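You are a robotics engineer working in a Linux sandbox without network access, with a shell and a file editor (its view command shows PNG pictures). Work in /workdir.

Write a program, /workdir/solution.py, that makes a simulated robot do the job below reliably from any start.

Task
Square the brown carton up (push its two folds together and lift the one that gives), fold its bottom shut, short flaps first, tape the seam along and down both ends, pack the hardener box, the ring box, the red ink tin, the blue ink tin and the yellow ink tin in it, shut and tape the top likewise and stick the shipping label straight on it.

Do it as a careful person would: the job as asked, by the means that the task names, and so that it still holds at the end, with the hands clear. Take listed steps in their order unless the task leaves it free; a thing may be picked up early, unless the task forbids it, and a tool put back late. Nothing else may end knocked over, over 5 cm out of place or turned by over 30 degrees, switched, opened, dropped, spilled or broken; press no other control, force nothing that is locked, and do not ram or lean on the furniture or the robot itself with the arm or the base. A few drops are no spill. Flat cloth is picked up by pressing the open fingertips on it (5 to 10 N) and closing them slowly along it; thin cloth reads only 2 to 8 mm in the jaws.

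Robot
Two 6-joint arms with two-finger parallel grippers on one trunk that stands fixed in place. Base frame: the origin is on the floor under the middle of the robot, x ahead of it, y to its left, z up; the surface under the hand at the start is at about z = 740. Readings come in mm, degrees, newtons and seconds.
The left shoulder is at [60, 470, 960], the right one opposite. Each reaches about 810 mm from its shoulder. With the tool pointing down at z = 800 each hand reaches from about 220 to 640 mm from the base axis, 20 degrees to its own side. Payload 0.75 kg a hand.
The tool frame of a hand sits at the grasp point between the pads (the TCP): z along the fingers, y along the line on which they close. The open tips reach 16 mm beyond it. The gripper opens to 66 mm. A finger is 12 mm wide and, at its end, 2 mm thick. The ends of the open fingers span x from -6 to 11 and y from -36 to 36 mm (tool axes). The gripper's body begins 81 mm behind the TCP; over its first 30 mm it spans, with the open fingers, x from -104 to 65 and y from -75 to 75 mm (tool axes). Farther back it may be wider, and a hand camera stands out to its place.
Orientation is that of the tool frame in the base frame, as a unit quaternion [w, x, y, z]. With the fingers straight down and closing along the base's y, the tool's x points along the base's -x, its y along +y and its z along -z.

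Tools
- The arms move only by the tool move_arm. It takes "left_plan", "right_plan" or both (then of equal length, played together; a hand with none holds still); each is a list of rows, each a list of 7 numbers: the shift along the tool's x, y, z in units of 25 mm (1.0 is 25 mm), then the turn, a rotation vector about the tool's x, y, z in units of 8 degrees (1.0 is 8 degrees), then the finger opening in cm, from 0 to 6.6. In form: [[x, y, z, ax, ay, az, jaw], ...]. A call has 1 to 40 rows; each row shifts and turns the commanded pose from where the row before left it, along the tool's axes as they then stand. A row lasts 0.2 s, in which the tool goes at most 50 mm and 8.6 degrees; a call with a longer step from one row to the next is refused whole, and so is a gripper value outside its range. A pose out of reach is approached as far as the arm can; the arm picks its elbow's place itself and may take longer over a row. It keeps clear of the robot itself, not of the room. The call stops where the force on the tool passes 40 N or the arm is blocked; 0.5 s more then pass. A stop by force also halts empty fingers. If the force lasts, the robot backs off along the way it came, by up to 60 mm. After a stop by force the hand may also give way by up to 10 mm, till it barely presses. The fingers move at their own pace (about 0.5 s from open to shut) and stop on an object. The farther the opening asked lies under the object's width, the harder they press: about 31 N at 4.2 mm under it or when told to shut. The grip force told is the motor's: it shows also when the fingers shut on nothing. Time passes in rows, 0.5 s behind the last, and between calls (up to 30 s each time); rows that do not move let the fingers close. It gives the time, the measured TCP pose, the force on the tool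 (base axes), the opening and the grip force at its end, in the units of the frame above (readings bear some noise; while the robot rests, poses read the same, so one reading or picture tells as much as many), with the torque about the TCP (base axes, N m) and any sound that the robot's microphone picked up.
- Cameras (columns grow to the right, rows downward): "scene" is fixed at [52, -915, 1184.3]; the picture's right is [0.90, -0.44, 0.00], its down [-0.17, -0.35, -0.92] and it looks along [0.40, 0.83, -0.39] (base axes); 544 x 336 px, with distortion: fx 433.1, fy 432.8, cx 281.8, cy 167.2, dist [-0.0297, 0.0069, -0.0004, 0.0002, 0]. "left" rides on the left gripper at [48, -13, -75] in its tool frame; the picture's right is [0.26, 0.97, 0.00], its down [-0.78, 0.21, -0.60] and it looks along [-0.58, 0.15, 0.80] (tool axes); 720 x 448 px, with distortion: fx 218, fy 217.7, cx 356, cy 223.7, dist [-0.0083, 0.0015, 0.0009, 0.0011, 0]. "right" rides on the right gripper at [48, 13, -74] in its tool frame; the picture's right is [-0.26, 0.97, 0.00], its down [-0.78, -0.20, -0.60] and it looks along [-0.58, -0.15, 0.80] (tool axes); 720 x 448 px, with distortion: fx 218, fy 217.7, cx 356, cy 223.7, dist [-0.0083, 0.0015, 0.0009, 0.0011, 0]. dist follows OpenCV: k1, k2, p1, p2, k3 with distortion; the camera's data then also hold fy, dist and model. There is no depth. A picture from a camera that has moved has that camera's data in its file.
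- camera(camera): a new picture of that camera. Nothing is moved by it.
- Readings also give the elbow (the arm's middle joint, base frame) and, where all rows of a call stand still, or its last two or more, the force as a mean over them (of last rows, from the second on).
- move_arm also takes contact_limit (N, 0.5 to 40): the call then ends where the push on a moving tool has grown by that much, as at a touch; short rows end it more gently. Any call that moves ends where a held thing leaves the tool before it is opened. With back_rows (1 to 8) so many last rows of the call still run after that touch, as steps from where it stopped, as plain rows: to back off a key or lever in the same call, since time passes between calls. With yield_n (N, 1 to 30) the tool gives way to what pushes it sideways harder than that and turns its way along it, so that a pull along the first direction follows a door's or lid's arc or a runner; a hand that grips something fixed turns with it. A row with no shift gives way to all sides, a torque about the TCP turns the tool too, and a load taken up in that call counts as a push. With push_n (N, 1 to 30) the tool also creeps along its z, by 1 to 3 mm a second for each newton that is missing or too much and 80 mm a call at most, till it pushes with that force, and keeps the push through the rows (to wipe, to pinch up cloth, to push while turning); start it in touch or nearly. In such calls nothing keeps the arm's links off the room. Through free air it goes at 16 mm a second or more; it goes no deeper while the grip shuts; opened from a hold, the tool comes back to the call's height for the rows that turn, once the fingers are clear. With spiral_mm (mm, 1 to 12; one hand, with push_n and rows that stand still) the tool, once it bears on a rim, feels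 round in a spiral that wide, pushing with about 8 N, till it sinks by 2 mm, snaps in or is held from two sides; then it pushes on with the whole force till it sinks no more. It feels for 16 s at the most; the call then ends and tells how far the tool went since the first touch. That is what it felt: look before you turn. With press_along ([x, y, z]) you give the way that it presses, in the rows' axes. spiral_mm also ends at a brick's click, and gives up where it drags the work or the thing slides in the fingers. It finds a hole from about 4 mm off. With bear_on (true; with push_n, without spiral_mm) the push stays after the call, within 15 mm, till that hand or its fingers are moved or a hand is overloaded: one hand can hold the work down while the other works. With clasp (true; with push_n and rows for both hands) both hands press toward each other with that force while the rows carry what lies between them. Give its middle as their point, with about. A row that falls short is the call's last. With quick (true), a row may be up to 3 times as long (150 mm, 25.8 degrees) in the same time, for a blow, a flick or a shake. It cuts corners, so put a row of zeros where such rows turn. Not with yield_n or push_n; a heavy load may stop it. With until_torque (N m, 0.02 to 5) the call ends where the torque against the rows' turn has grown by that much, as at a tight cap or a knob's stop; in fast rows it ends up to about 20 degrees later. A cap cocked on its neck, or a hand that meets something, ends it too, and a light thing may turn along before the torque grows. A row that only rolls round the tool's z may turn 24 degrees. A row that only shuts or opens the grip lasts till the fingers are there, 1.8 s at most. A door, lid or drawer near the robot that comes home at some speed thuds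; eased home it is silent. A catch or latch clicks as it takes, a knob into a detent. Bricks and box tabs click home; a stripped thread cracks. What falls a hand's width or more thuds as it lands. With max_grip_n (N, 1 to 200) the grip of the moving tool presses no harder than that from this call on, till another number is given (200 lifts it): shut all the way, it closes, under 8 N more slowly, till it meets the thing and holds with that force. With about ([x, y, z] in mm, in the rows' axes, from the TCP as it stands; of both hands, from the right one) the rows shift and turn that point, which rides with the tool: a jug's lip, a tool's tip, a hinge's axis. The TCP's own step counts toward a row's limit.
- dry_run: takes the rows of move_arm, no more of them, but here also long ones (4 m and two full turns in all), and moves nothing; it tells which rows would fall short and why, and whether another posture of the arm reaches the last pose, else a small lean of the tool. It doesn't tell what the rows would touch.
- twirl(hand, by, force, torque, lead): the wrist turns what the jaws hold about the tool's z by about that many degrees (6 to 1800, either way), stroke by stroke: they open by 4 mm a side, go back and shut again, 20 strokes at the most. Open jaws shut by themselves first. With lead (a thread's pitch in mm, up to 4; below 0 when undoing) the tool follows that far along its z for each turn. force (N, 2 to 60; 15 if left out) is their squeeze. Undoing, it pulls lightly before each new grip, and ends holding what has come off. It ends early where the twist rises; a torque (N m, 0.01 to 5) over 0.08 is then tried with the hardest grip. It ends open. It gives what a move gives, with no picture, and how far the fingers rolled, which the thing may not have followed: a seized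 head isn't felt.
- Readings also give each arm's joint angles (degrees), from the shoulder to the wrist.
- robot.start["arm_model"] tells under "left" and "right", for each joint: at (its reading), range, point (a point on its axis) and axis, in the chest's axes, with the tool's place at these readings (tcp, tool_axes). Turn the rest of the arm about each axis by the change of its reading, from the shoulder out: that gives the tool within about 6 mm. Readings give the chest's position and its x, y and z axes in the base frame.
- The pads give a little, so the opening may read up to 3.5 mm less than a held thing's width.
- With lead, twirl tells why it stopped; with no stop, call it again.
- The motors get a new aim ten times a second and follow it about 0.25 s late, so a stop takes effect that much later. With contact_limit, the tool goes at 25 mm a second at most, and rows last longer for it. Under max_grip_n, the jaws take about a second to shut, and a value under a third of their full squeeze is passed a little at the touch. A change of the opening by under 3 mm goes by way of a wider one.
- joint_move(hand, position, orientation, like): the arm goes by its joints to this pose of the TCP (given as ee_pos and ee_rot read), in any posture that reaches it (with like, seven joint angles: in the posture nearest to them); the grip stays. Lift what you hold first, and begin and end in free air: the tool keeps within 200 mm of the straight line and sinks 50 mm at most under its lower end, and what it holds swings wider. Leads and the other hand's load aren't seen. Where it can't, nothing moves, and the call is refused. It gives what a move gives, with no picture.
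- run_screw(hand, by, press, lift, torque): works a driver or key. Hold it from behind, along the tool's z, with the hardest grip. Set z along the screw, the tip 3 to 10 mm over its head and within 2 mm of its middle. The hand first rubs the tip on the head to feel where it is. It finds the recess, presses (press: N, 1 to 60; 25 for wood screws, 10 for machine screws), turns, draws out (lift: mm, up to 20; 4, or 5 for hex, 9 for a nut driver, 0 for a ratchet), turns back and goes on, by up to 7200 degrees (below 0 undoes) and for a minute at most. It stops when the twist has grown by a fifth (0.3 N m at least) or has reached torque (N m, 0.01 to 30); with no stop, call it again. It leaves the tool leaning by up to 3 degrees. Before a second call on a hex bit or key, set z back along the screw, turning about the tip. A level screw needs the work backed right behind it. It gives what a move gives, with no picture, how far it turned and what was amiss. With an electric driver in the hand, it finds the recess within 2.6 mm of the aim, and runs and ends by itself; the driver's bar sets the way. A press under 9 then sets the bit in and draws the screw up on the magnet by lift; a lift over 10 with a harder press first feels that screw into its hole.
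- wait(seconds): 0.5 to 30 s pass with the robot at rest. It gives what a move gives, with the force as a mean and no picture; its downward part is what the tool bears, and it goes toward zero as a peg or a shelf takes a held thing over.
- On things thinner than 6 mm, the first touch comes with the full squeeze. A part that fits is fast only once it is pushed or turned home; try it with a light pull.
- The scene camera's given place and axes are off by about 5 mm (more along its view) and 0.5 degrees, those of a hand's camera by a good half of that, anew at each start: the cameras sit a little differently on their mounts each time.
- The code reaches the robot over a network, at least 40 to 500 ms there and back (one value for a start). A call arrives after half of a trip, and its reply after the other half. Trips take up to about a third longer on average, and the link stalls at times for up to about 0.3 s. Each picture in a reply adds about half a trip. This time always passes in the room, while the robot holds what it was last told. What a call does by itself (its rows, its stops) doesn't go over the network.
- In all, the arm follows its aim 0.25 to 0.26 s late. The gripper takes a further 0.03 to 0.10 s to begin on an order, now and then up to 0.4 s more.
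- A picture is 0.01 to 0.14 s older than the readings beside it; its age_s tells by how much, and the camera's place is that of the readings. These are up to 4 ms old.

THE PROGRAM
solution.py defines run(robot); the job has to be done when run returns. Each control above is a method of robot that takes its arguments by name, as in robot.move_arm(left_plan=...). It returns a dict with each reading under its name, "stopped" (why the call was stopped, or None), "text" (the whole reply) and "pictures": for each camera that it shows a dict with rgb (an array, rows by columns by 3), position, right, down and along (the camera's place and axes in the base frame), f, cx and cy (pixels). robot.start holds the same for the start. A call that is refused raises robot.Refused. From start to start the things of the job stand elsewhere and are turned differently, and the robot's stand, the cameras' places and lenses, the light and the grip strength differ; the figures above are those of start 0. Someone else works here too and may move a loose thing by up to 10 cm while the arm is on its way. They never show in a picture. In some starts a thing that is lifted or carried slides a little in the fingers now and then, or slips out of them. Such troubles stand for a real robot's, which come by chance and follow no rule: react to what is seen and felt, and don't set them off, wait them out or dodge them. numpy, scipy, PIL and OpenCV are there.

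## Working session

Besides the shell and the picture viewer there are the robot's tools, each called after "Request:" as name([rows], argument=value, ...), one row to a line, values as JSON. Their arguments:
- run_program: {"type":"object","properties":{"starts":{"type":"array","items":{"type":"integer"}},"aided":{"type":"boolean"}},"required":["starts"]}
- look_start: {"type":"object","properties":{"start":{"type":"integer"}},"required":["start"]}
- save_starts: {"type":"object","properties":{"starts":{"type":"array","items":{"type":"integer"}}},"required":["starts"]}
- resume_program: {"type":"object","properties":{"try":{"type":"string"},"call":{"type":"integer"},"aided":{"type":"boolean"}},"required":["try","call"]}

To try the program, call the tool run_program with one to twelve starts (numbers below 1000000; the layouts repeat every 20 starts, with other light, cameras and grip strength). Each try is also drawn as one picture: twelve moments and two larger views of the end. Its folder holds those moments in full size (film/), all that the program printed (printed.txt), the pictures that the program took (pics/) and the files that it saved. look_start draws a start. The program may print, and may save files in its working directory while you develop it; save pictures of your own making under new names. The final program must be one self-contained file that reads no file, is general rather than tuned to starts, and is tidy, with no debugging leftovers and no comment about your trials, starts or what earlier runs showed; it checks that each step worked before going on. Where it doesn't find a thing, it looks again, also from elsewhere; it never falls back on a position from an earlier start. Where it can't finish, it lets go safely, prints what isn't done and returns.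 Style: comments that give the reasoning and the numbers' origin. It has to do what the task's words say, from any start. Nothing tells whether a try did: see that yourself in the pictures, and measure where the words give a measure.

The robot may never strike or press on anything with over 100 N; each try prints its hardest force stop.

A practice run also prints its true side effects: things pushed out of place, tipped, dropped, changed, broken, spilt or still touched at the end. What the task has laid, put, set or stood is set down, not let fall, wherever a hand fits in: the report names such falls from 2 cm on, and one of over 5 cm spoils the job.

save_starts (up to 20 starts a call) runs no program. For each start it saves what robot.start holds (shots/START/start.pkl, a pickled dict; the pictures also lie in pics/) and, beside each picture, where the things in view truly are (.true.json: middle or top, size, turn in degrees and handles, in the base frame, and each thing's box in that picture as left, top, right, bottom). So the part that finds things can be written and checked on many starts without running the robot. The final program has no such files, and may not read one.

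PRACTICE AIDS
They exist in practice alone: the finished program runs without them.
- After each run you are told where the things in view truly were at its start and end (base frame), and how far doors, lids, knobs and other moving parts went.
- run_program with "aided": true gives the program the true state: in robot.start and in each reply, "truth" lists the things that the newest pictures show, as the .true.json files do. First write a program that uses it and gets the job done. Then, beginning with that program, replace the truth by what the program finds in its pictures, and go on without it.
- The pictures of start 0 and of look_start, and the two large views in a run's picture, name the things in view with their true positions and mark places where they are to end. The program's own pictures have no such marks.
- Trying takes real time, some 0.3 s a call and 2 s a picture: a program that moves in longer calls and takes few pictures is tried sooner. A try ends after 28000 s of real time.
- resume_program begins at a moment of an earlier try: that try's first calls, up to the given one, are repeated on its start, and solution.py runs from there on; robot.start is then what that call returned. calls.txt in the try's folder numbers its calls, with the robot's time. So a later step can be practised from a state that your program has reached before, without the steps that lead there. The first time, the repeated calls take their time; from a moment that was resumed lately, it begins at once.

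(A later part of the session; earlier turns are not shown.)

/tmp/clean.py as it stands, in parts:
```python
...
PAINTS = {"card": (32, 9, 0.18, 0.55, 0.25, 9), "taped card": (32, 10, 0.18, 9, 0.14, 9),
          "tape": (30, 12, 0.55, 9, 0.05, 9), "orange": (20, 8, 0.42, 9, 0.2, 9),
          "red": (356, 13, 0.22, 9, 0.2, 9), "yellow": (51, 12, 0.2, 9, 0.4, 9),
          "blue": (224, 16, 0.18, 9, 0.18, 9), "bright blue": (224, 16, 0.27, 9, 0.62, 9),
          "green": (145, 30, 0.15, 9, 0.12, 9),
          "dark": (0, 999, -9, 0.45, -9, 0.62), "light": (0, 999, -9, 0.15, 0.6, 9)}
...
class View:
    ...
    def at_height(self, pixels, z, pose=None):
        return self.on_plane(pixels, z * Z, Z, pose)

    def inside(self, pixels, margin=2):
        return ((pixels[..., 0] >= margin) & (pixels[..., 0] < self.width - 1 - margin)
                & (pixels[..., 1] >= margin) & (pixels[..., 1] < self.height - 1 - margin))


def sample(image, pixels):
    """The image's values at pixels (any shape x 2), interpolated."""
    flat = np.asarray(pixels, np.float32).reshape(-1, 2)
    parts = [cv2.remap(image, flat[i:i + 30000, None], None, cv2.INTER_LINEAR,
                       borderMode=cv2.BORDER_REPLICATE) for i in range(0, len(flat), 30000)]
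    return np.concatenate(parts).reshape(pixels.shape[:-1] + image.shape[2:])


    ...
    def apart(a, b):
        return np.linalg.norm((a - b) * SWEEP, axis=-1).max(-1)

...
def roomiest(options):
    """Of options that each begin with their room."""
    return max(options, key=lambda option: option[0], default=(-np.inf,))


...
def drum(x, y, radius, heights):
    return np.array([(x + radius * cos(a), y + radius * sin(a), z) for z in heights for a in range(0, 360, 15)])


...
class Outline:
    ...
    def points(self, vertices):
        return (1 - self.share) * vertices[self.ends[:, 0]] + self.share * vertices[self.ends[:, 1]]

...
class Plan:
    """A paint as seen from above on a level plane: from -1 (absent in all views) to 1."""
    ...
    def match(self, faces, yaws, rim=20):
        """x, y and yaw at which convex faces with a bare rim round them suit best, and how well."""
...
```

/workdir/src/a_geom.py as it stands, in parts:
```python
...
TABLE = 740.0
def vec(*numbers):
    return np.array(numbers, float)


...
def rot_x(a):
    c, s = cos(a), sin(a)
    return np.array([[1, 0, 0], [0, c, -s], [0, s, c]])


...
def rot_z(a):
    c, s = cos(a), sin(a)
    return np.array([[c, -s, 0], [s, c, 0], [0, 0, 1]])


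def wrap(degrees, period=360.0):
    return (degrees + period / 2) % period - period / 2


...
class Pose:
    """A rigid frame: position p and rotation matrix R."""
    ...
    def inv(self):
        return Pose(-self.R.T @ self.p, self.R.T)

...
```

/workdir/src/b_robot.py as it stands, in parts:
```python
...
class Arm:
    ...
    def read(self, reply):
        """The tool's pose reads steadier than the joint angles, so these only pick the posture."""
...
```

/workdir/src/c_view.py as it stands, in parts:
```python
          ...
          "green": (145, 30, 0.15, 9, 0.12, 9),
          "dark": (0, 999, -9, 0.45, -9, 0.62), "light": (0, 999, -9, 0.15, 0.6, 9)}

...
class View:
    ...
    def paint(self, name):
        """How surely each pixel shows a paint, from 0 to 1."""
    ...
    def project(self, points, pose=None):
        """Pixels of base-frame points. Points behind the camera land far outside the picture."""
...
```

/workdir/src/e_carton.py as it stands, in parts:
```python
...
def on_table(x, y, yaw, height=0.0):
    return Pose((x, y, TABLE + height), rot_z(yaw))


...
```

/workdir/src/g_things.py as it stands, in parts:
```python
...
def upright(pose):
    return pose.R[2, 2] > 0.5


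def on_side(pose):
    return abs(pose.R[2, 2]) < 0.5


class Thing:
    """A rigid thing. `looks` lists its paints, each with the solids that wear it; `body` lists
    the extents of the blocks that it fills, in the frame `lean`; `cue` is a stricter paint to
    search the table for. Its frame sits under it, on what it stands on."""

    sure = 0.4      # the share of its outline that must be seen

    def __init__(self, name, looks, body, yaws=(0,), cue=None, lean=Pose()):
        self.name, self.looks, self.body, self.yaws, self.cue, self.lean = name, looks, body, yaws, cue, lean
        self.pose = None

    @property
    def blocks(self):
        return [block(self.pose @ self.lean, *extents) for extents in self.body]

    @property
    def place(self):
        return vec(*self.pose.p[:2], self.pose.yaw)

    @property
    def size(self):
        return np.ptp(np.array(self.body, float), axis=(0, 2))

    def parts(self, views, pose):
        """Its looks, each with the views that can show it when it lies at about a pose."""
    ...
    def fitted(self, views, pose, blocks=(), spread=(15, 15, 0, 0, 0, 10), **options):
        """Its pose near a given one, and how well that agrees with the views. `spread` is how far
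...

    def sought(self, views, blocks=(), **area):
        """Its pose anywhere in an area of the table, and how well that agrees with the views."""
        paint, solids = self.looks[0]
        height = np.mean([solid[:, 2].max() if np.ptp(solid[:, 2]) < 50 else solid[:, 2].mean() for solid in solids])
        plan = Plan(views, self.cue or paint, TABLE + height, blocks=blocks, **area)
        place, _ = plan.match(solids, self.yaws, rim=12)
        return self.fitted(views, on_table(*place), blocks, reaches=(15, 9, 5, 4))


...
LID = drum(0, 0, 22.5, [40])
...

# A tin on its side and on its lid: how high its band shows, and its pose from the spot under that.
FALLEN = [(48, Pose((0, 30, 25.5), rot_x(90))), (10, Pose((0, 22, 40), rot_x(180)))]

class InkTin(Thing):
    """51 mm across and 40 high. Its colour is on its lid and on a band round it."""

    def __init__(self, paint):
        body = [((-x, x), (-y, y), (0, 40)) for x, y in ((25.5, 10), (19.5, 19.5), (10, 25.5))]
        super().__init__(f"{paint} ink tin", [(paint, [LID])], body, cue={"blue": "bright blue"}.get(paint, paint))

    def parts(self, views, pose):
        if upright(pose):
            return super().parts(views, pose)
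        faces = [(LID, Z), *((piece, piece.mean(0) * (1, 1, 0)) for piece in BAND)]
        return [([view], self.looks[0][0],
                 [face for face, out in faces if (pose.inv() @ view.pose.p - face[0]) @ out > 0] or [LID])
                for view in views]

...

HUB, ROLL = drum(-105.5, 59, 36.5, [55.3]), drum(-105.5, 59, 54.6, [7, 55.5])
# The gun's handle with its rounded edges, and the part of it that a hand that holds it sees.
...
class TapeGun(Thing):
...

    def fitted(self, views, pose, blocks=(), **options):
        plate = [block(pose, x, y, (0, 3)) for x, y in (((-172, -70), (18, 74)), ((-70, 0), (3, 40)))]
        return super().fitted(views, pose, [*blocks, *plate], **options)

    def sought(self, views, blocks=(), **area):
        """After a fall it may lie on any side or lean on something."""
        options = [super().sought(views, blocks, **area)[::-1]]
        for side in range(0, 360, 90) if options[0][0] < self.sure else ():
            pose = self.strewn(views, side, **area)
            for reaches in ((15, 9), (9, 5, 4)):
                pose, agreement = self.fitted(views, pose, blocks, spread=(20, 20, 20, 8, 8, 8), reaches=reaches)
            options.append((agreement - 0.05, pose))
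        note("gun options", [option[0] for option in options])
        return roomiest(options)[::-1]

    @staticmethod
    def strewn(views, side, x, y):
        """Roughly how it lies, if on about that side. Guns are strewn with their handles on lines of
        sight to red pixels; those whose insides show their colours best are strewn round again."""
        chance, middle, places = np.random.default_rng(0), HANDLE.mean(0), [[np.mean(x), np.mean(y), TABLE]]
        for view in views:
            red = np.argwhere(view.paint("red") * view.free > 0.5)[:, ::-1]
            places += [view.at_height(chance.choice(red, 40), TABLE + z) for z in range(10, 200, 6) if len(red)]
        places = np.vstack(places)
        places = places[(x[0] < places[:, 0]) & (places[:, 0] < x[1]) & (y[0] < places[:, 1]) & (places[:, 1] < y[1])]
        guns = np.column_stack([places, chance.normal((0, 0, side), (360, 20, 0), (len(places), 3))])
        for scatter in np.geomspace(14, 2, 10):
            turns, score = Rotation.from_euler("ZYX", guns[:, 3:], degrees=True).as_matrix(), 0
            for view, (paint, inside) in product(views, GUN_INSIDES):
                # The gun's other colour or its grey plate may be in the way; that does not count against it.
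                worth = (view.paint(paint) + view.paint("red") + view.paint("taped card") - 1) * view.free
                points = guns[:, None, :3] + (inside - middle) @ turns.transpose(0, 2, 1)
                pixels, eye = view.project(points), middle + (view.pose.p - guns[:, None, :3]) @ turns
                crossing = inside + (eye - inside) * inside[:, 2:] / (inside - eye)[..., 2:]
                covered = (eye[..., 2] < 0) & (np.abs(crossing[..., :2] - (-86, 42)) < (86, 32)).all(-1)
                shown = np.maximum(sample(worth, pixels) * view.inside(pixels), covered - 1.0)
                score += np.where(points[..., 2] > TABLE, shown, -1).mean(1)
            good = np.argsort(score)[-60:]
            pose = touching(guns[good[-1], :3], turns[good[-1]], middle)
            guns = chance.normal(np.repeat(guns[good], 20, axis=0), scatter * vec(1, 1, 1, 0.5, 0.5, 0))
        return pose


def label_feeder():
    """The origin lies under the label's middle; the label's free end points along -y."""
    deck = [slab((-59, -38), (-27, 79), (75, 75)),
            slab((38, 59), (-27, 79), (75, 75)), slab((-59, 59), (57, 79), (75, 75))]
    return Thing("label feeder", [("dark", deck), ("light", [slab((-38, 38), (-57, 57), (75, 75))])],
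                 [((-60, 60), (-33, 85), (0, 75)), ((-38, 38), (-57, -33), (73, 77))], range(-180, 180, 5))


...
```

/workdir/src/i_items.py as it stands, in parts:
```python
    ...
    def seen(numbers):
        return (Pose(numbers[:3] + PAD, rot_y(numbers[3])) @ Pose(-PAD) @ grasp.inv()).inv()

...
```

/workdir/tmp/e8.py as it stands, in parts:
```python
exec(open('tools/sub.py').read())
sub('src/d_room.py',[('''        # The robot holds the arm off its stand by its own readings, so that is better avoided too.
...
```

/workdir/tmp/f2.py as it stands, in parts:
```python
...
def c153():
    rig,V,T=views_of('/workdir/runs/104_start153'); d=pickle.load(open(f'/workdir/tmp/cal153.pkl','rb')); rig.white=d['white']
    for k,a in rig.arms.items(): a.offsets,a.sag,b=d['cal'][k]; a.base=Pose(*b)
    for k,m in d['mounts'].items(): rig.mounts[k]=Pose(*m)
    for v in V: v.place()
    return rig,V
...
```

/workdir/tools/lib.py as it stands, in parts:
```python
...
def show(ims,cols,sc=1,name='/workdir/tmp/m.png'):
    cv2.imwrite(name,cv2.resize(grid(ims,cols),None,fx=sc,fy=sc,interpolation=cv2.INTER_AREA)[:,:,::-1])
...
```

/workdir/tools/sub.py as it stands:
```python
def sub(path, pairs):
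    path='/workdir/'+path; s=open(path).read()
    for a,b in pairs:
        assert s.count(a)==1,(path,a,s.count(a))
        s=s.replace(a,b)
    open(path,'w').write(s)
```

```bash
cd /workdir && cat src/i_items.py
```

```text
# ----------------------------------------------------------------------------------------------
# Picking and placing the five items, which all stand on the left arm's side
# ----------------------------------------------------------------------------------------------

PAD = vec(2, 0, 8)      # the point between the fingers that is brought to an item's middle
RELEASE = 8             # how much wider than an item the jaws open to let it go
ASIDE = 200             # left of this y an item is out of the carton's way


def item_grasp(item, lean, spin):
    """The tool in an item's frame: across its width, near its top, leaning along its length."""
    height = item.size[2] - 9 if abs(lean) < 120 else item.size[2] / 2      # the latter if it is upside down
    return touching(height * Z, attitude(lean, spin, spin), PAD)


def lean_of(grasp):
    return atan2(-grasp.R[2, 0], -grasp.R[2, 2])


def item_balls(item, grasp):
    length, width, height = item.size
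    r = min(width, height) / 2
    middles = [(x, y, height / 2) for x in np.linspace(r - length / 2, length / 2 - r, 4)
               for y in (r - width / 2, width / 2 - r)]
    return np.column_stack([grasp.inv() @ middles, np.full(len(middles), r + 1)])


def holds(arm, item):
    return abs(arm.width - item.size[1] + 1.5) < 5


def grasps(bench, item, leans):
    """Ways to take an item off the table: room, the tool in the item's frame, joint angles above."""
    arm, blocks, options = bench.rig.left, bench.blocks(item), []
    for lean, spin in product(leans, range(0, 360, 30 if item in bench.tins else 180)):
        grasp = item_grasp(item, lean, spin)
        room, q = ease(arm, [(item.pose @ grasp).moved(h * Z) for h in (80, 40, 0)], blocks)
        options.append((min(room, 15) - abs(wrap(lean, 90)) / 20 - np.abs(q - arm.q).max() / 100, grasp, q))
    return options


def best_grasp(bench, item, leans):
    """A tin that lies on its side is taken aslant from its lid's end, so that it can be stood up.
    Failing that it is taken from above, to be laid in the open. One on its lid is first laid on its side."""
    if not on_side(item.pose):
        return roomiest(grasps(bench, item, leans if upright(item.pose) else (132, 140, -132, -140)))
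    aslant = roomiest(grasps(bench, item, (40, 48, -40, -48)))
    return aslant if aslant[0] > 0 else roomiest(grasps(bench, item, (70, 90, 110, -70, -90, -110)))


def slide_out(bench, item):
    """Draw an item that the jaws can't get round into the open, with the fingertips on its top."""
    rig, arm, blocks, options = bench.rig, bench.rig.left, bench.blocks(item), []
    top = item.blocks[0][0].p + item.size[2] / 2 * Z
    for azimuth, spin in product(range(0, 360, 30), range(0, 360, 90)):
        start = touching(top + 10 * heading(azimuth), attitude(25, azimuth, azimuth + spin))
        shift = 45 * heading(azimuth)
        room, q = ease(arm, [start.ahead(-80), start, start.moved(shift)], blocks, 0)
        gap = gap_of_blocks([(pose.moved(shift), half) for pose, half in item.blocks], blocks)
        options.append((min(room, gap / 2), start, shift, q))
    start, shift, q = best(options, f"slide the {item.name} out")
    arm.jaw = 0
    travel(rig, bench.blocks(), left=q)
    rig.move(left=[start.ahead(-5), Press(start, -4 * Z), Press(start.moved(1.2 * shift), -4 * Z),
                   start.moved(shift).ahead(-60)], step=8)
    item.pose, arm.jaw = item.pose.moved(shift), OPEN


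def pick(bench, item, leans):
    """Lift an item off the table. Its frame is turned, as its symmetry allows, so that the jaws
    close along its y."""
    rig, arm = bench.rig, bench.rig.left
    for _ in range(7):
        room, grasp, q = best_grasp(bench, item, leans)
        note(f"take {item.name}", (room,))
        if room < -1:
            slide_out(bench, item)
            continue
        arm.jaw = OPEN
        travel(rig, bench.blocks(), left=q)
        if not bench.stayed(item, [rig.look("left")]):
            continue
        rig.move(left=(item.pose @ grasp).moved(32 * Z), step=20)
        rig.settle(arm)
        pose, agreement = item.fitted([rig.look("left")], item.pose, bench.blocks(item), reaches=(15, 9, 5, 3))
        note("close look", (agreement, pose.p - item.pose.p))
        if agreement > 0.25 and np.linalg.norm(pose.p - item.pose.p) < 10:
            item.pose = pose
            rig.move(left=item.pose @ grasp, step=10)
            # A hand that stays high stands on the item; pushing on from there would tip it over.
            if arm.pose.p[2] < arm.goal.p[2] + 8:
                rig.settle(arm)
        if np.linalg.norm(arm.pose.p - (item.pose @ grasp).p) < 6:
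            rig.grip(arm, 0, max_grip_n=20)
        if holds(arm, item):
            # The jaws centre the item between them; the other two ways it stays where it stood.
            grasp = grasp @ Pose(((item.pose @ grasp).inv() @ arm.pose).p * (1, 0, 1))
            rig.move(left=arm.goal.moved(65 * Z), step=15)
            if holds(arm, item):
                arm.held, spin = item_balls(item, grasp), Pose(R=rot_z(grasp.yaw))
                item.pose, bench.in_hand, bench.item_grasp = item.pose @ spin, item, spin.inv() @ grasp
                return
            report(Slipped(item))
        rig.grip(arm, OPEN)
        arm.bias = np.zeros(6)
        rig.move(left=q)
    raise Trouble(f"the {item.name} could not be picked up")


def sight_held(bench, view):
    """Take the grasp as the hand's camera shows it: the item may have slid or swung between the pads."""
    arm, item, grasp = bench.rig.left, bench.in_hand, bench.item_grasp

    def seen(numbers):
        return (Pose(numbers[:3] + PAD, rot_y(numbers[3])) @ Pose(-PAD) @ grasp.inv()).inv()

    def parts(numbers):
        _, paint, solids = item.parts([view], view.tool @ grasp.inv())[0]
        return [([view], paint, [view.tool @ seen(numbers).inv() @ solid for solid in solids])]

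    numbers, agreement = fit(parts, np.zeros(4), [6, 1, 5, 5], reaches=(12, 8, 5, 3, 2))
    note("held", (agreement, numbers[:3], numbers[3]))
    grasp = seen(numbers) if agreement > 0.4 else grasp
    item.pose, arm.held, bench.item_grasp = view.tool @ grasp.inv(), item_balls(item, grasp), grasp


def set_down(bench, pose, sideways=np.zeros(3)):
    """Lower the held item straight down, bring it over a pose or a little to its side, set it down
    and go back the same way. False, with the item still in hand, if something is in the way."""
    rig, arm, item, down = bench.rig, bench.rig.left, bench.in_hand, pose @ bench.item_grasp
    over = down.moved(sideways + 50 * Z)
    way_back = [over, arm.goal.moved((over.p - arm.goal.p) * Z), arm.goal]

    def gets_down(way, step):       # in free air the force reads under 2.5 N
        return not (rig.move(left=way, step=step) or arm.force[2] > 5 and arm.pose.p[2] > arm.goal.p[2] + 4)

    free = gets_down(way_back[1::-1], 15)
    if free:
        rig.settle(arm, within=1.2)
    if not (free and gets_down([down.moved(sideways + 8 * Z), down.moved(7 * Z)], 7)):
        rig.move(left=way_back[not free:], step=15)
        return False
    rig.move(left=Press(down, -Z), step=4)
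    item.pose, arm.held, bench.in_hand = pose, None, None
    rig.grip(arm, item.size[1] + RELEASE)
    rig.move(left=arm.pose.moved(30 * Z), step=8)
    rig.move(left=way_back, step=25)
    return True


def fell_in(bench, item):
    """Whether a good part of a dropped item shows inside the open carton. It then stays there."""
    arm, carton = bench.rig.left, bench.carton
    if isinstance(carton, Thing) or np.linalg.norm(item.pose.p - carton.pose.p) > 300:
        return False
    x, y, _ = middle = carton.pose.p
    for swerve in (0, 110, -110):
        with suppress(Trouble):
            view = bench.view_from(arm, middle, homeward(arm, middle) + swerve, 15, 350)
            plan = Plan([view], item.looks[0][0], TABLE + 40, (x - 140, x + 140), (y - 140, y + 140), carton.rim)
            spots = carton.pose.inv() @ plan.points[plan.image > 0.3]
            spots = spots[(np.abs(spots[:, :2]) < (HALF_LENGTH, HALF_WIDTH)).all(1)]
            note("fell in", (len(spots),))
            if len(spots) * Plan.CELL ** 2 > item.size[:2].prod() / 8:
                item.pose = Pose((*np.median(spots[:, :2], axis=0), FLOOR), rot_z(90))
                bench.packed.append(item)
                report(f"the {item.name} fell into the carton")
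                return True
    return False


def lost(bench):
    """After a carry: whether the item has slipped out. If so, it is looked for."""
    arm, item = bench.rig.left, bench.in_hand
    if holds(arm, item):
        return False
    report(Slipped(item))
    item.pose, arm.held, bench.in_hand = on_table(*arm.pose.p[:2], 0), None, None
    bench.rig.grip(arm, OPEN)
    bench.rig.move(left=arm.pose.moved(30 * Z))
    if not fell_in(bench, item):
        bench.find(item)
    return True


def resting(bench, x, y):
    """How the held item is best set down at a place. For a tin that lay on its side, the hand
    that stands it up, now or next time, is to lean toward its shoulder."""
    pose, lean, home = bench.in_hand.pose, lean_of(bench.item_grasp), homeward(bench.rig.left, vec(x, y, 0))
    if upright(pose):
        return on_table(x, y, pose.yaw)
    if abs(lean) < 60:
        return on_table(x, y, home + 180 * (lean < 0))
    R = pose.R if on_side(pose) else rot_y(-90 * np.sign(lean))
    return on_table(x, y, home - atan2(*R[1::-1, 2]), 25.5) @ Pose(R=R)


def free_spot(bench):
    """A place out of the way, in easy reach, with room for the fingers all round the held item.
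    Gives the item's pose there and the joint angles above it."""
    arm, item, grasp, blocks, spots, options = bench.rig.left, bench.in_hand, bench.item_grasp, bench.blocks(), [], []
    for x, y, turn in product(range(220, 600, 15), range(ASIDE + 20, 500, 15), (0, 50, -50)):
        pose = resting(bench, x, y).turned(rot_z(turn))
        reach = np.linalg.norm((pose.p - SHOULDER["left"])[:2])
        balls = item_balls(item, pose.inv())
        if 270 < reach < 520 and min(bench.inset(ball[:3]) - ball[3] for ball in balls) > 30:
            gap = gap_to_blocks(balls, blocks)
            spots.append((min(gap, 45) - np.linalg.norm(pose.p - item.pose.p) / 50 - abs(turn) / 60, pose))
    for worth, pose in sorted(spots, key=lambda spot: -spot[0])[:100]:
        room, q = ease(arm, [(pose @ grasp).moved(h * Z) for h in (65, 30, 0)], blocks, near=arm.q)
        options.append((min(room, 15) + worth / 3 - np.abs(q - arm.q).max() / 100, pose, q))
    return best(options, f"put the {item.name} aside", 5)


def put_aside(bench):
    rig, item = bench.rig, bench.in_hand
    for _ in range(3):
        spot, q = free_spot(bench)
        travel(rig, bench.blocks(), left=q)
        if lost(bench):
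            return
        sight_held(bench, rig.look("left"))
        if set_down(bench, spot):
            return
        for other in bench.items:
            if other not in (item, *bench.packed):
                bench.find(other)
    raise Trouble(f"the {item.name} could not be set down")


def clear_space(bench):
    """Put the items that stand where the carton is to be worked on farther to the left."""
    for _ in range(2 * len(bench.items)):
        near = [item for item in bench.items if item.pose.p[1] < ASIDE]
        if not near:
            return
        leans = (0, 15, -15, 30, -30)
        item = max(near, key=lambda item: best_grasp(bench, item, leans)[0])
        pick(bench, item, leans)
        put_aside(bench)
    raise Trouble("the items could not be put aside")
```

```bash
cd /workdir && cat > tmp/f3.py <<'EOF'
import re
__name__='x'
exec(open('tmp/f2.py').read())
sets=[]; close=[]
rig,V=c153(); P=on_table(521,27,-108.4); sets.append(('153',[v for v in V if v.n<=25],P)); close.append(('153f',[v for v in V if v.n>25],P))
for p in sorted(glob.glob('runs/10[01]*/ck_survey.pkl')):
    run=p.split('/')[1]
    ns=[int(m) for m in re.findall(r'\[(\d+) \d+s\]  \. label feeder',open(f'runs/{run}/dev.txt').read())][:1]
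    D,b,V=seen(run+'/ck_survey.pkl',run,list(range(26))+[n-k for n in ns for k in range(3)])
    sets.append((run,[v for v in V if v.n<=25],b.feeder.pose))
    if ns: close.append((run,[v for v in V if v.n>25],b.feeder.pose))
res={}
combos=[(.62,.6),(.75,.6),(.75,.75),(.8,.8),(.85,.85),(.7,.75)]
for kind,S in (('survey',sets),('close',close)):
  for name,V,P in S:
    for d,l in combos:
        PAINTS['d%g'%d]=(0,999,-9,.45,-9,d); PAINTS['l%g'%l]=(0,999,-9,.15,l,9)
        f=label_feeder(); f.looks=[('d%g'%d,f.looks[0][1]),('l%g'%l,f.looks[1][1])]
        if kind=='survey':
            place,sc=Plan(V,f.looks[0][0],TABLE+75,y=(-250,560)).match(f.looks[0][1],f.yaws,rim=12)
            ok=np.linalg.norm(place[:2]-P.p[:2])<15 and abs(wrap(place[2]-P.yaw))<10
        else: sc=0;ok=True
        pose,a=f.fitted(V,P,reaches=(15,9,5,4))
        res.setdefault((kind,d,l),[]).append((a,sc*(1 if ok else -1),np.linalg.norm(pose.p-P.p)))
    for v in V: v.paints={}
for k,r in res.items():
    r=np.array(r); print(k,'agree',(np.sort(r[:,0])[:6]*100).astype(int),int(r[:,0].mean()*100),'score',(np.sort(r[:,1])[:5]*100).astype(int),'shift %.1f'%r[:,2].max())
EOF
time python3 tmp/f3.py
```

```text
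('survey', 0.62, 0.6) agree [33 47 47 48 52 57] 62 score [-23  34  35  35  36] shift 0.4
('survey', 0.75, 0.6) agree [55 59 62 62 62 65] 68 score [55 55 55 55 55] shift 3.2
('survey', 0.75, 0.75) agree [68 70 71 71 72 72] 74 score [55 55 55 55 55] shift 2.8
('survey', 0.8, 0.8) agree [69 70 71 72 73 73] 75 score [53 56 57 57 57] shift 2.7
('survey', 0.85, 0.85) agree [69 71 72 72 73 73] 75 score [51 57 57 57 58] shift 2.6
('survey', 0.7, 0.75) agree [66 67 71 71 71 71] 74 score [48 52 52 53 53] shift 2.7
('close', 0.62, 0.6) agree [18 30 37 48 48 49] 59 score [0 0 0 0 0] shift 36.9
('close', 0.75, 0.6) agree [42 49 57 57 59 60] 66 score [0 0 0 0 0] shift 37.0
('close', 0.75, 0.75) agree [23 49 58 60 62 64] 70 score [0 0 0 0 0] shift 26.9
('close', 0.8, 0.8) agree [23 48 62 63 65 66] 71 score [0 0 0 0 0] shift 26.6
('close', 0.85, 0.85) agree [25 49 64 66 66 67] 72 score [0 0 0 0 0] shift 27.1
('close', 0.7, 0.75) agree [22 48 56 59 60 61] 68 score [0 0 0 0 0] shift 26.8
real	2m9.576s
user	2m8.959s
sys	0m2.019s
```

```bash
cd /workdir && python3 - <<'EOF'
exec(open('tools/sub.py').read())
sub('src/c_view.py',[('''          "dark": (0, 999, -9, 0.45, -9, 0.62), "light"''','''          "slate": (0, 999, -9, 0.45, -9, 0.78), "white": (0, 999, -9, 0.15, 0.78, 9),
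          "dark": (0, 999, -9, 0.45, -9, 0.62), "light"''')])
sub('src/g_things.py',[('[("dark", deck), ("light", [slab','[("slate", deck), ("white", [slab')])
EOF
cat > tmp/u1.py <<'EOF'
exec(open('tools/lib.py').read())
D,b,V=seen('104_start152/ck_flipped.pkl','104_start152',[204,206,208,210,212,216,218,248,250,252,254,256])
true={'red':(370,311),'blue':(474,429),'yellow':(370,223)}
ims=[]
for c in true:
    for kind in (0,1):
        for v in V:
            p=v.project(vec(*true[c],760)); 
            src=v.rgb if kind==0 else np.uint8(255*v.paint(c))
            im=cv2.getRectSubPix(src,(64,64),tuple(np.clip(p,0,[719,447]).astype(float)))
            ims.append(cv2.resize(im,None,fx=2.3,fy=2.3,interpolation=cv2.INTER_NEAREST))
show(ims,len(V))
EOF
python3 tmp/u1.py
```

```text
(no output)
```

View /workdir/tmp/m.png

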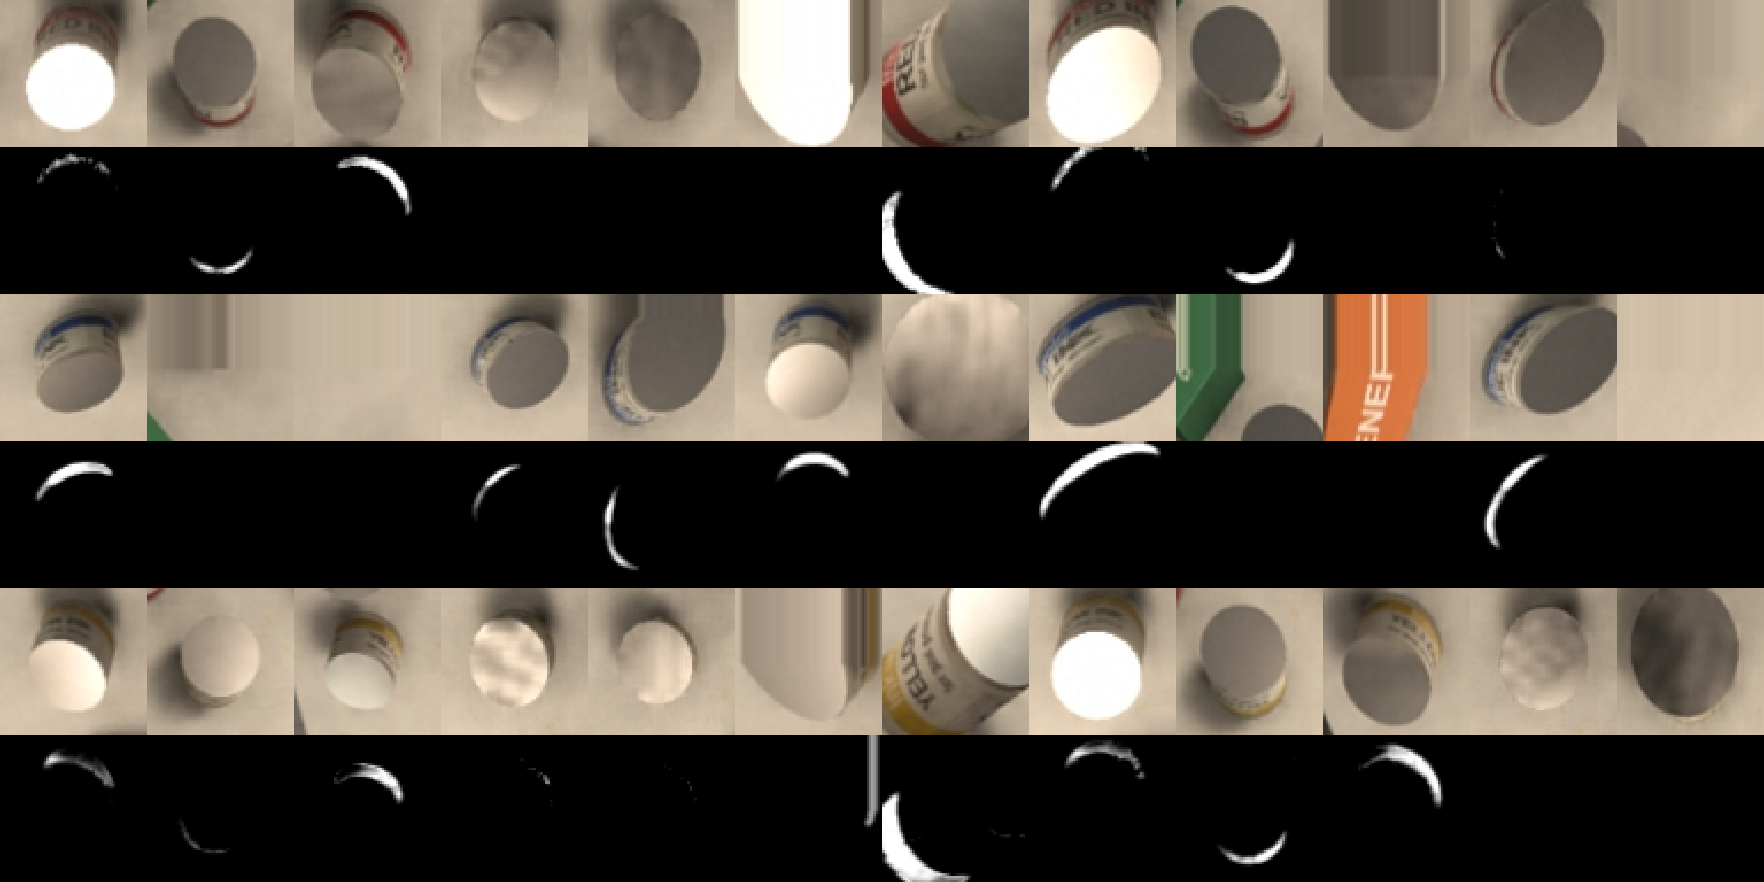

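```bash
cd /workdir && sed -n 60,122p src/c_view.py; grep -n "def heading" -A3 src/a_geom.py; grep -n "def attitude" -A6 src/a_geom.py; grep -n "def roomiest" -A12 src/d_room.py; grep -l "find" runs/09*/dev.txt runs/10*/dev.txt | while read f; do grep -H "find .* 76[56]\.\]" $f | head -3; done | head -40; ls runs/103_start152; tail -30 runs/104_start124/dev.txt
```

```text
        if self.arm:
            self.tool = self.arm.true(self.q) @ self.crept
            self.pose = self.tool @ self.arm.eye @ self.rig.mounts[self.camera]
        else:
            self.pose = self.told @ self.rig.mounts[self.camera]

    def uncovered(self):
        """1 where no part of the robot is in the way."""
        free = np.ones((self.height, self.width), np.float32)
        for arm in self.rig.arms.values():
            if arm is self.arm:
                free[int(RAIL_ROW * self.height):] = 0
                for side in (-1, 1):
                    self.fill(free, self.tool @ [(x, side * (arm.width / 2 + y), z) for z, half, thick in FINGER
                                                 for x in (-half, half) for y in (-1, thick)], 0)
                continue
            for ball in arm_balls(arm.side, arm.q + arm.offsets, arm.width):
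                if (ball[:3] - self.pose.p) @ self.pose.R[:, 2] > 2 * ball[3]:
                    self.fill(free, ball[:3] + (ball[3] + 8) * SPHERE, 0)
        return free

    def fill(self, image, points, value, scale=1.0):
        """Paint the outline of a convex body into an image of `scale` times the picture's size."""
        pixels = self.project(points)
        pixels = (pixels[pixels[:, 0] > -9e3] + 0.5) * scale - 0.5
        if len(pixels) > 2:
            cv2.fillConvexPoly(image, cv2.convexHull(np.int32(np.round(pixels * 16))), value, shift=4)

    def project(self, points, pose=None):
        """Pixels of base-frame points. Points behind the camera land far outside the picture."""
        c = (pose or self.pose).inv() @ np.asarray(points, float)
        xy = np.clip(c[..., :2] / np.maximum(c[..., 2:], 1e-3), -20, 20)
        x, y = xy[..., 0], xy[..., 1]
        k1, k2, p1, p2, k3 = self.dist
        r2 = np.minimum(x * x + y * y, 5.0)
        gain = 1 + r2 * (k1 + r2 * (k2 + r2 * k3))
        bent = np.stack([x * gain + 2 * p1 * x * y + p2 * (r2 + 2 * x * x),
                         y * gain + p1 * (r2 + 2 * y * y) + 2 * p2 * x * y], -1)
        return np.where(c[..., 2:] > 1, bent * self.focal + self.centre, -1e4)

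    def rays(self, pixels, pose=None):
        K = np.array([[self.focal[0], 0, self.centre[0]], [0, self.focal[1], self.centre[1]], [0, 0, 1]])
        xy = cv2.undistortPoints(np.asarray(pixels, float).reshape(-1, 1, 2), K, self.dist)[:, 0]
        return np.column_stack([xy, np.ones(len(xy))]) @ (pose or self.pose).R.T

    def on_plane(self, pixels, point, normal=Z, pose=None):
        """Where the rays through pixels meet a plane."""
        rays, eye = self.rays(pixels, pose), (pose or self.pose).p
        return eye + rays * ((point - eye) @ normal / (rays @ normal))[:, None]

    def at_height(self, pixels, z, pose=None):
        return self.on_plane(pixels, z * Z, Z, pose)

    def inside(self, pixels, margin=2):
        return ((pixels[..., 0] >= margin) & (pixels[..., 0] < self.width - 1 - margin)
                & (pixels[..., 1] >= margin) & (pixels[..., 1] < self.height - 1 - margin))


def sample(image, pixels):
    """The image's values at pixels (any shape x 2), interpolated."""
    flat = np.asarray(pixels, np.float32).reshape(-1, 2)
    parts = [cv2.remap(image, flat[i:i + 30000, None], None, cv2.INTER_LINEAR,
                       borderMode=cv2.BORDER_REPLICATE) for i in range(0, len(flat), 30000)]
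81:def heading(degrees):
82-    return vec(cos(degrees), sin(degrees), 0)
83-
84-
216:def roomiest(options):
217-    """Of options that each begin with their room."""
218-    return max(options, key=lambda option: option[0], default=(-np.inf,))
219-
220-
221-def best(options, what, least=0.0):
222-    """What follows the room in the roomiest option."""
223-    choice = roomiest(options)
224-    note(what, choice)
225-    if choice[0] < least:
226-        raise Trouble(f"there is no room to {what}")
227-    return choice[1:]
runs/091_start63/dev.txt:[39 83s]  . find 1.04 P[372. 129. 766.]z[-1.0, 0.01, 0.0]y-91
runs/092_start64/dev.txt:[373 632s]  . find 0.52 P[407. 205. 766.]z[0.42, -0.91, 0.0]y25
runs/092_start64/dev.txt:[397 716s]  . find 0.47 P[413. 203. 766.]z[0.55, -0.83, 0.0]y34
runs/092_start64/dev.txt:[431 800s]  . find 0.25 P[427. 204. 766.]z[0.0, -1.0, 0.0]y0
runs/093_start64/dev.txt:[374 633s]  . find 0.11 P[369.  -2. 766.]z[0.04, -1.0, 0.0]y2
runs/093_start64/dev.txt:[376 639s]  . find 0.13 P[377.  -3. 766.]z[0.05, -1.0, 0.0]y3
runs/093_start64/dev.txt:[378 646s]  . find 0.10 P[373.  -2. 766.]z[0.16, -0.99, 0.0]y9
runs/095_start64/dev.txt:[374 633s]  . find 0.65 P[407. 206. 766.]z[0.38, -0.92, 0.0]y22
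runs/100_start119/dev.txt:[39 75s]  . find 0.54 P[424. 167. 766.]z[0.94, 0.33, 0.0]y109
calls.txt
film
film.png
pics
printed.txt
solution.py
[180 359s]  . find 0.60 P[423. 428. 780.]z[-0.0, -0.0, -1.0]y-80
[180 359s]  . look 19.74 [ 25. -40. 137.   3.  52.  -6.]
[182 362s]  . find 0.97 P[408. 268. 740.]z[0.0, 0.0, 1.0]y-79
[182 362s]  . put the yellow ink tin aside 27.07 P[325. 370. 766.]z[0.87, 0.49, 0.0]y-151 [  2.  31. 104.  21.  83.  22.]
[184 366s]  . held 0.00 [0. 0. 0.] 0.00
[188 375s]  . look 19.42 [ 13. -27. 131.   3.  47.  -5.]
[190 379s]  . find 0.86 P[502. 341. 740.]z[0.0, 0.0, 1.0]y21
[190 379s]  . look 18.41 [ 37. -52. 142.   4.  60.  -9.]
[192 382s]  . find 0.54 P[310. 221. 780.]z[-0.0, 0.0, -1.0]y-160
[192 382s]  . look 19.62 [ -0. -49. 141.   4.  58.  -8.]
[194 386s]  . find 0.52 P[423. 428. 780.]z[-0.0, -0.0, -1.0]y-80
[194 386s]  . look 19.74 [ 25. -40. 138.   3.  53.  -6.]
[196 389s]  . find 0.97 P[408. 268. 740.]z[0.0, 0.0, 1.0]y-79
[196 389s]  . put the yellow ink tin aside 27.08 P[325. 370. 766.]z[0.87, 0.49, 0.0]y-151 [  2.  31. 104.  21.  83.  22.]
[198 394s]  . held 0.00 [0. 0. 0.] 0.00
[201 401s]  . look 19.42 [ 13. -27. 131.   3.  47.  -5.]
[203 404s]  . find 0.86 P[502. 341. 740.]z[0.0, 0.0, 1.0]y21
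[203 404s]  . look 18.23 [ 39. -41. 147.   4.  45.  -8.]
[205 407s]  . find 0.62 P[311. 222. 780.]z[-0.0, 0.0, -1.0]y-160
[205 407s]  . look 19.61 [ -0. -49. 141.   4.  58.  -8.]
[207 411s]  . find 0.60 P[423. 428. 780.]z[-0.0, -0.0, -1.0]y-80
[207 411s]  . look 19.75 [ 25. -40. 138.   3.  53.  -6.]
[209 414s]  . find 0.97 P[409. 268. 740.]z[0.0, 0.0, 1.0]y-79
[209 414s] Traceback (most recent call last):
  File "solution.py", line 3282, in run
  File "solution.py", line 3360, in main
  File "solution.py", line 3349, in flip
  File "solution.py", line 1807, in put_aside
<run_path>.Trouble: the yellow ink tin could not be set down
```

```bash
cd /workdir && diff keep/src_101/g_things.py src/g_things.py; python3 - <<'EOF'
exec(open('tools/sub.py').read())
s=open('src/g_things.py').read()
a=s.index('# A tin on its side and on its lid'); b=s.index('class InkTin')
s=s[:a].rstrip('\n')+'\n\n\n'+s[b:]
a=s.index('    def sought(self, views, blocks=(), **area):\n        """After a fall it may lie on its side or stand'); b=s.index('HUB, ROLL =')
s=s[:a]+'''    def fitted(self, views, pose, blocks=(), **options):
        if upright(pose) or on_side(pose):
            return super().fitted(views, pose, blocks, **options)
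        spots, shown = self.crescents(views, *(pose.p[:2, None] + (-15, 15)))
        return Pose(spots[shown.max(0).argmax()], pose.R), shown.max()

    def sought(self, views, blocks=(), **area):
        """After a fall it may lie on its side or stand on its lid; its band then shows where."""
        pose, agreement = super().sought(views, blocks, **area)
        if agreement > 0.6:
            return pose, agreement
        spots, shown = self.crescents(views, **area)
        # In a single view, a band that lies higher and nearer would show the same.
        second, first = np.sort([0 * shown[0], *shown], axis=0)[-2:]
        score = (2 * first + 3 * second) / 5
        options = [(agreement, pose), (score.max(), Pose(spots[score.argmax()], rot_x(180)))]
        (x, y, _), _ = Plan(views, self.cue, TABLE + 48, blocks=blocks, **area).match([drum(0, 0, 4, [0])], [0], rim=12)
        for yaw in range(0, 360, 40):
            pose = on_table(x, y, yaw) @ Pose((0, 30, 25.5), rot_x(90))
            for reaches in ((15, 9, 5), (5, 3)):
                pose, agreement = self.fitted(views, pose, blocks, spread=(15, 15, 0, 0, 0, 20), reaches=reaches)
            # The band looks the same from both ends; the lid tells them apart.
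            lid = [sample(view.paint(self.paint), view.project(pose @ (LID * (0.6, 0.6, 1)))).mean() - 0.5
                   for view in views if (pose.inv() @ view.pose.p)[2] > 70]
            options.append((agreement - 0.15 + np.mean(lid or 0) / 2, pose))
        note("tin options", [options[0][0], options[1][0], roomiest(options[2:])[0]])
        return roomiest(options)[::-1]

    def crescents(self, views, x=(130, 760), y=(-820, 520)):
        """Where in an area its bottom may be if it stands on its lid, and how well each view agrees.
        The bare metal mirrors the room; what shows, and only aslant, is a crescent of the band."""
        def ring(view, spots, turns):
            way = (view.pose.p - spots) * (1, 1, 0)
            return spots + 25.5 * way / np.linalg.norm(way, axis=1)[:, None] @ [rot_z(turn) for turn in turns]

        spots, shown = [[np.mean(x), np.mean(y), TABLE + 10]], []
        for view in views:
            pixels = np.argwhere(view.paint(self.paint) * view.free > 0.5)[:, ::-1]
            spots += [*ring(view, view.at_height(pixels, TABLE + 10), [180])] if len(pixels) else []
        spots = in_area(np.vstack(spots), x, y)
        for view in views:
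            pixels = view.project([ring(view, spots, range(-50, 51, 25)) + z * Z for z in (-9, -2, 2, 9)])
            paint = sample(view.paint(self.paint) * view.free, pixels) * view.inside(pixels).all(0)
            shown.append([-0.5, 0.5, 0.5, -0.5] @ paint.mean(1))
        return spots + 30 * Z, np.array(shown)


'''+s[b:]
open('src/g_things.py','w').write(s)
sub('src/g_things.py',[('''cue={"blue": "bright blue"}.get(paint, paint))
''','''cue={"blue": "bright blue"}.get(paint, paint))
        self.paint = paint
'''),('return [([view], self.looks[0][0],','return [([view], self.paint,'),
('''        places = np.vstack(places)
        places = places[(x[0] < places[:, 0]) & (places[:, 0] < x[1]) & (y[0] < places[:, 1]) & (places[:, 1] < y[1])]
''','''        places = in_area(np.vstack(places), x, y)
'''),('''class Thing:
''','''def in_area(points, x, y):
    return points[(x[0] < points[:, 0]) & (points[:, 0] < x[1]) & (y[0] < points[:, 1]) & (points[:, 1] < y[1])]


class Thing:
''')])
EOF
cat > tmp/u2.py <<'EOF'
exec(open('tools/lib.py').read())
def note(*a): print('   ',a[0],np.round(np.array(a[1])*100))
D,b,V=seen('104_start152/ck_flipped.pkl','104_start152',[204,206,208,210,212,216,218,248,250,252,254,256])
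true={'red':(370,311),'blue':(474,429),'yellow':(370,223)}
V={v.n:v for v in V}
for t in b.tins:
    x,y=true[t.paint]
    for ns in ([204],[204,206],[204,206,208],[248],[248,250],[248,250,252],[248,250,252,254,256],[216],[218]):
        p,a=t.sought([V[n] for n in ns],b.blocks(t),x=(x-220,x+220),y=(y-300,y+300))
        print(t.paint,ns,'%.2f'%a,p.p-(x,y,0),p.R[:,2])
EOF
time python3 tmp/u2.py
```

```text
30a31,34
> def on_side(pose):
>     return abs(pose.R[2, 2]) < 0.5
> 
> 
61c65
<         spread = np.array(spread, float) * [1, 1, 1, 1, 1, len(self.yaws) > 1 or not upright(pose)]
---
>         spread = np.array(spread, float) * [1, 1, 1, 1, 1, len(self.yaws) > 1 or on_side(pose)]
95a100,102
> # A tin on its side and on its lid: how high its band shows, and its pose from the spot under that.
> FALLEN = [(48, Pose((0, 30, 25.5), rot_x(90))), (10, Pose((0, 22, 40), rot_x(180)))]
> 
113,116c120,123
<         """After a fall it may lie on its side; the top of its band then shows where."""
<         options = [super().sought(views, blocks, **area)[::-1]]
<         if options[0][0] < 0.6:
<             plan = Plan(views, self.cue, TABLE + 48, blocks=blocks, **area)
---
>         """After a fall it may lie on its side or stand on its lid; its band then shows where."""
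>         options, paint = [super().sought(views, blocks, **area)[::-1]], self.looks[0][0]
>         for height, fallen in FALLEN if options[0][0] < 0.6 else ():
>             plan = Plan(views, self.cue if on_side(fallen) else paint, TABLE + height, blocks=blocks, **area)
119c126
<                 lying = on_table(x, y, yaw) @ Pose((0, 30, 25.5), rot_x(90))
---
>                 pose = on_table(x, y, yaw) @ fallen
121c128
<                     lying, agreement = self.fitted(views, lying, blocks, spread=(15, 15, 0, 0, 0, 20), reaches=reaches)
---
>                     pose, agreement = self.fitted(views, pose, blocks, spread=(15, 15, 0, 0, 0, 20), reaches=reaches)
123,125c130,132
<                 lid = [sample(view.paint(self.looks[0][0]), view.project(lying @ (LID * (0.6, 0.6, 1)))).mean() - 0.5
<                        for view in views if (lying.inv() @ view.pose.p)[2] > 70]
<                 options.append((agreement - 0.15 + np.mean(lid or 0) / 2, lying))
---
>                 lid = [sample(view.paint(paint), view.project(pose @ (LID * (0.6, 0.6, 1)))).mean() - 0.5
>                        for view in views if (pose.inv() @ view.pose.p)[2] > 70]
>                 options.append((agreement - 0.15 + np.mean(lid or 0) / 2, pose))
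200c207
<     return Thing("label feeder", [("dark", deck), ("light", [slab((-38, 38), (-57, 57), (75, 75))])],
---
>     return Thing("label feeder", [("slate", deck), ("white", [slab((-38, 38), (-57, 57), (75, 75))])],Traceback (most recent call last):
  File "/workdir/tmp/u2.py", line 7, in <module>
    x,y=true[t.paint]
             ^^^^^^^
AttributeError: 'InkTin' object has no attribute 'paint'

real	0m0.632s
user	0m0.733s
sys	0m0.060s
```

```bash
cd /workdir && python3 - <<'EOF'
exec(open('tools/sub.py').read())
sub('src/g_things.py',[('''        self.paint = paint
''',''),('''    @property
    def place(self):''','''    @property
    def paint(self):
        return self.looks[0][0]

    @property
    def place(self):''')])
sub('src/i_items.py',[('item.looks[0][0]','item.paint')])
EOF
grep -n "looks\[0\]" src/*.py; time python3 tmp/u2.py
```

```text
src/g_things.py:56:        return self.looks[0][0]
src/g_things.py:89:        paint, solids = self.looks[0]
    tin options [  0.   8. -15.]
red [204] 0.08 [ -2.7   1.2 780. ] [ 0. -0. -1.]
    tin options [  0.  30. -15.]
red [204, 206] 0.30 [ -2.6   0.9 780. ] [ 0. -0. -1.]
    tin options [  0.  51. -15.]
red [204, 206, 208] 0.51 [ -3.3  -0.2 780. ] [ 0. -0. -1.]
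    tin options [ 0. 17.  3.]
red [248] 0.17 [ -3.6   0.2 780. ] [ 0. -0. -1.]
    tin options [  0.  59. -15.]
red [248, 250] 0.59 [ -3.6   0.2 780. ] [ 0. -0. -1.]
    tin options [  0.  59. -15.]
red [248, 250, 252] 0.59 [ -3.6   0.2 780. ] [ 0. -0. -1.]
    tin options [  0.  59. -15.]
red [248, 250, 252, 254, 256] 0.59 [ -3.6   0.2 780. ] [ 0. -0. -1.]
    tin options [  0.   0. -15.]
red [216] 0.00 [-25.  90. 740.] [0. 0. 1.]
    tin options [ 0. 39.  7.]
red [218] 0.39 [ -1.5   0.7 780. ] [ 0. -0. -1.]
    tin options [  0.  33. -15.]
blue [204] 0.33 [ -3.5   1.6 780. ] [ 0. -0. -1.]
    tin options [  0.  33. -15.]
blue [204, 206] 0.33 [ -3.5   1.6 780. ] [ 0. -0. -1.]
    tin options [  0.  33. -15.]
blue [204, 206, 208] 0.33 [ -3.5   1.6 780. ] [ 0. -0. -1.]
    tin options [  0.  39. -15.]
blue [248] 0.39 [ -3.6   0.6 780. ] [ 0. -0. -1.]
    tin options [  0.  39. -15.]
blue [248, 250] 0.39 [ -3.6   0.6 780. ] [ 0. -0. -1.]
    tin options [  0.  39. -15.]
blue [248, 250, 252] 0.39 [ -3.6   0.6 780. ] [ 0. -0. -1.]
    tin options [  0.  87. -15.]
blue [248, 250, 252, 254, 256] 0.87 [ -3.2   1.6 780. ] [ 0. -0. -1.]
    tin options [  0.  29. -15.]
blue [216] 0.29 [ -3.2   0.  780. ] [ 0. -0. -1.]
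    tin options [  0.   0. -15.]
blue [218] 0.00 [-76. -15. 740.] [0. 0. 1.]
    tin options [0. 7. 0.]
yellow [204] 0.07 [  0.   0. 780.] [ 0. -0. -1.]
    tin options [  0.   7. -15.]
yellow [204, 206] 0.07 [  0.   0. 780.] [ 0. -0. -1.]
    tin options [  0.  36. -15.]
yellow [204, 206, 208] 0.36 [ -1.9  -2.7 780. ] [ 0. -0. -1.]
    tin options [ 0. 15. -4.]
yellow [248] 0.15 [ -3.4  -1.9 780. ] [ 0. -0. -1.]
    tin options [  0.  38. -15.]
yellow [248, 250] 0.38 [ -2.5  -0.3 780. ] [ 0. -0. -1.]
    tin options [  0.  50. -15.]
yellow [248, 250, 252] 0.50 [ -2.4  -0.2 780. ] [ 0. -0. -1.]
    tin options [  0.  50. -15.]
yellow [248, 250, 252, 254, 256] 0.50 [ -2.4  -0.2 780. ] [ 0. -0. -1.]
    tin options [  0.   3. -15.]
yellow [216] 0.03 [ 29.1  -3.5 780. ] [ 0. -0. -1.]
    tin options [ 0. 36. 13.]
yellow [218] 0.36 [ -0.9  -1.8 780. ] [ 0. -0. -1.]
real	0m14.926s
user	0m14.996s
sys	0m0.104s
```

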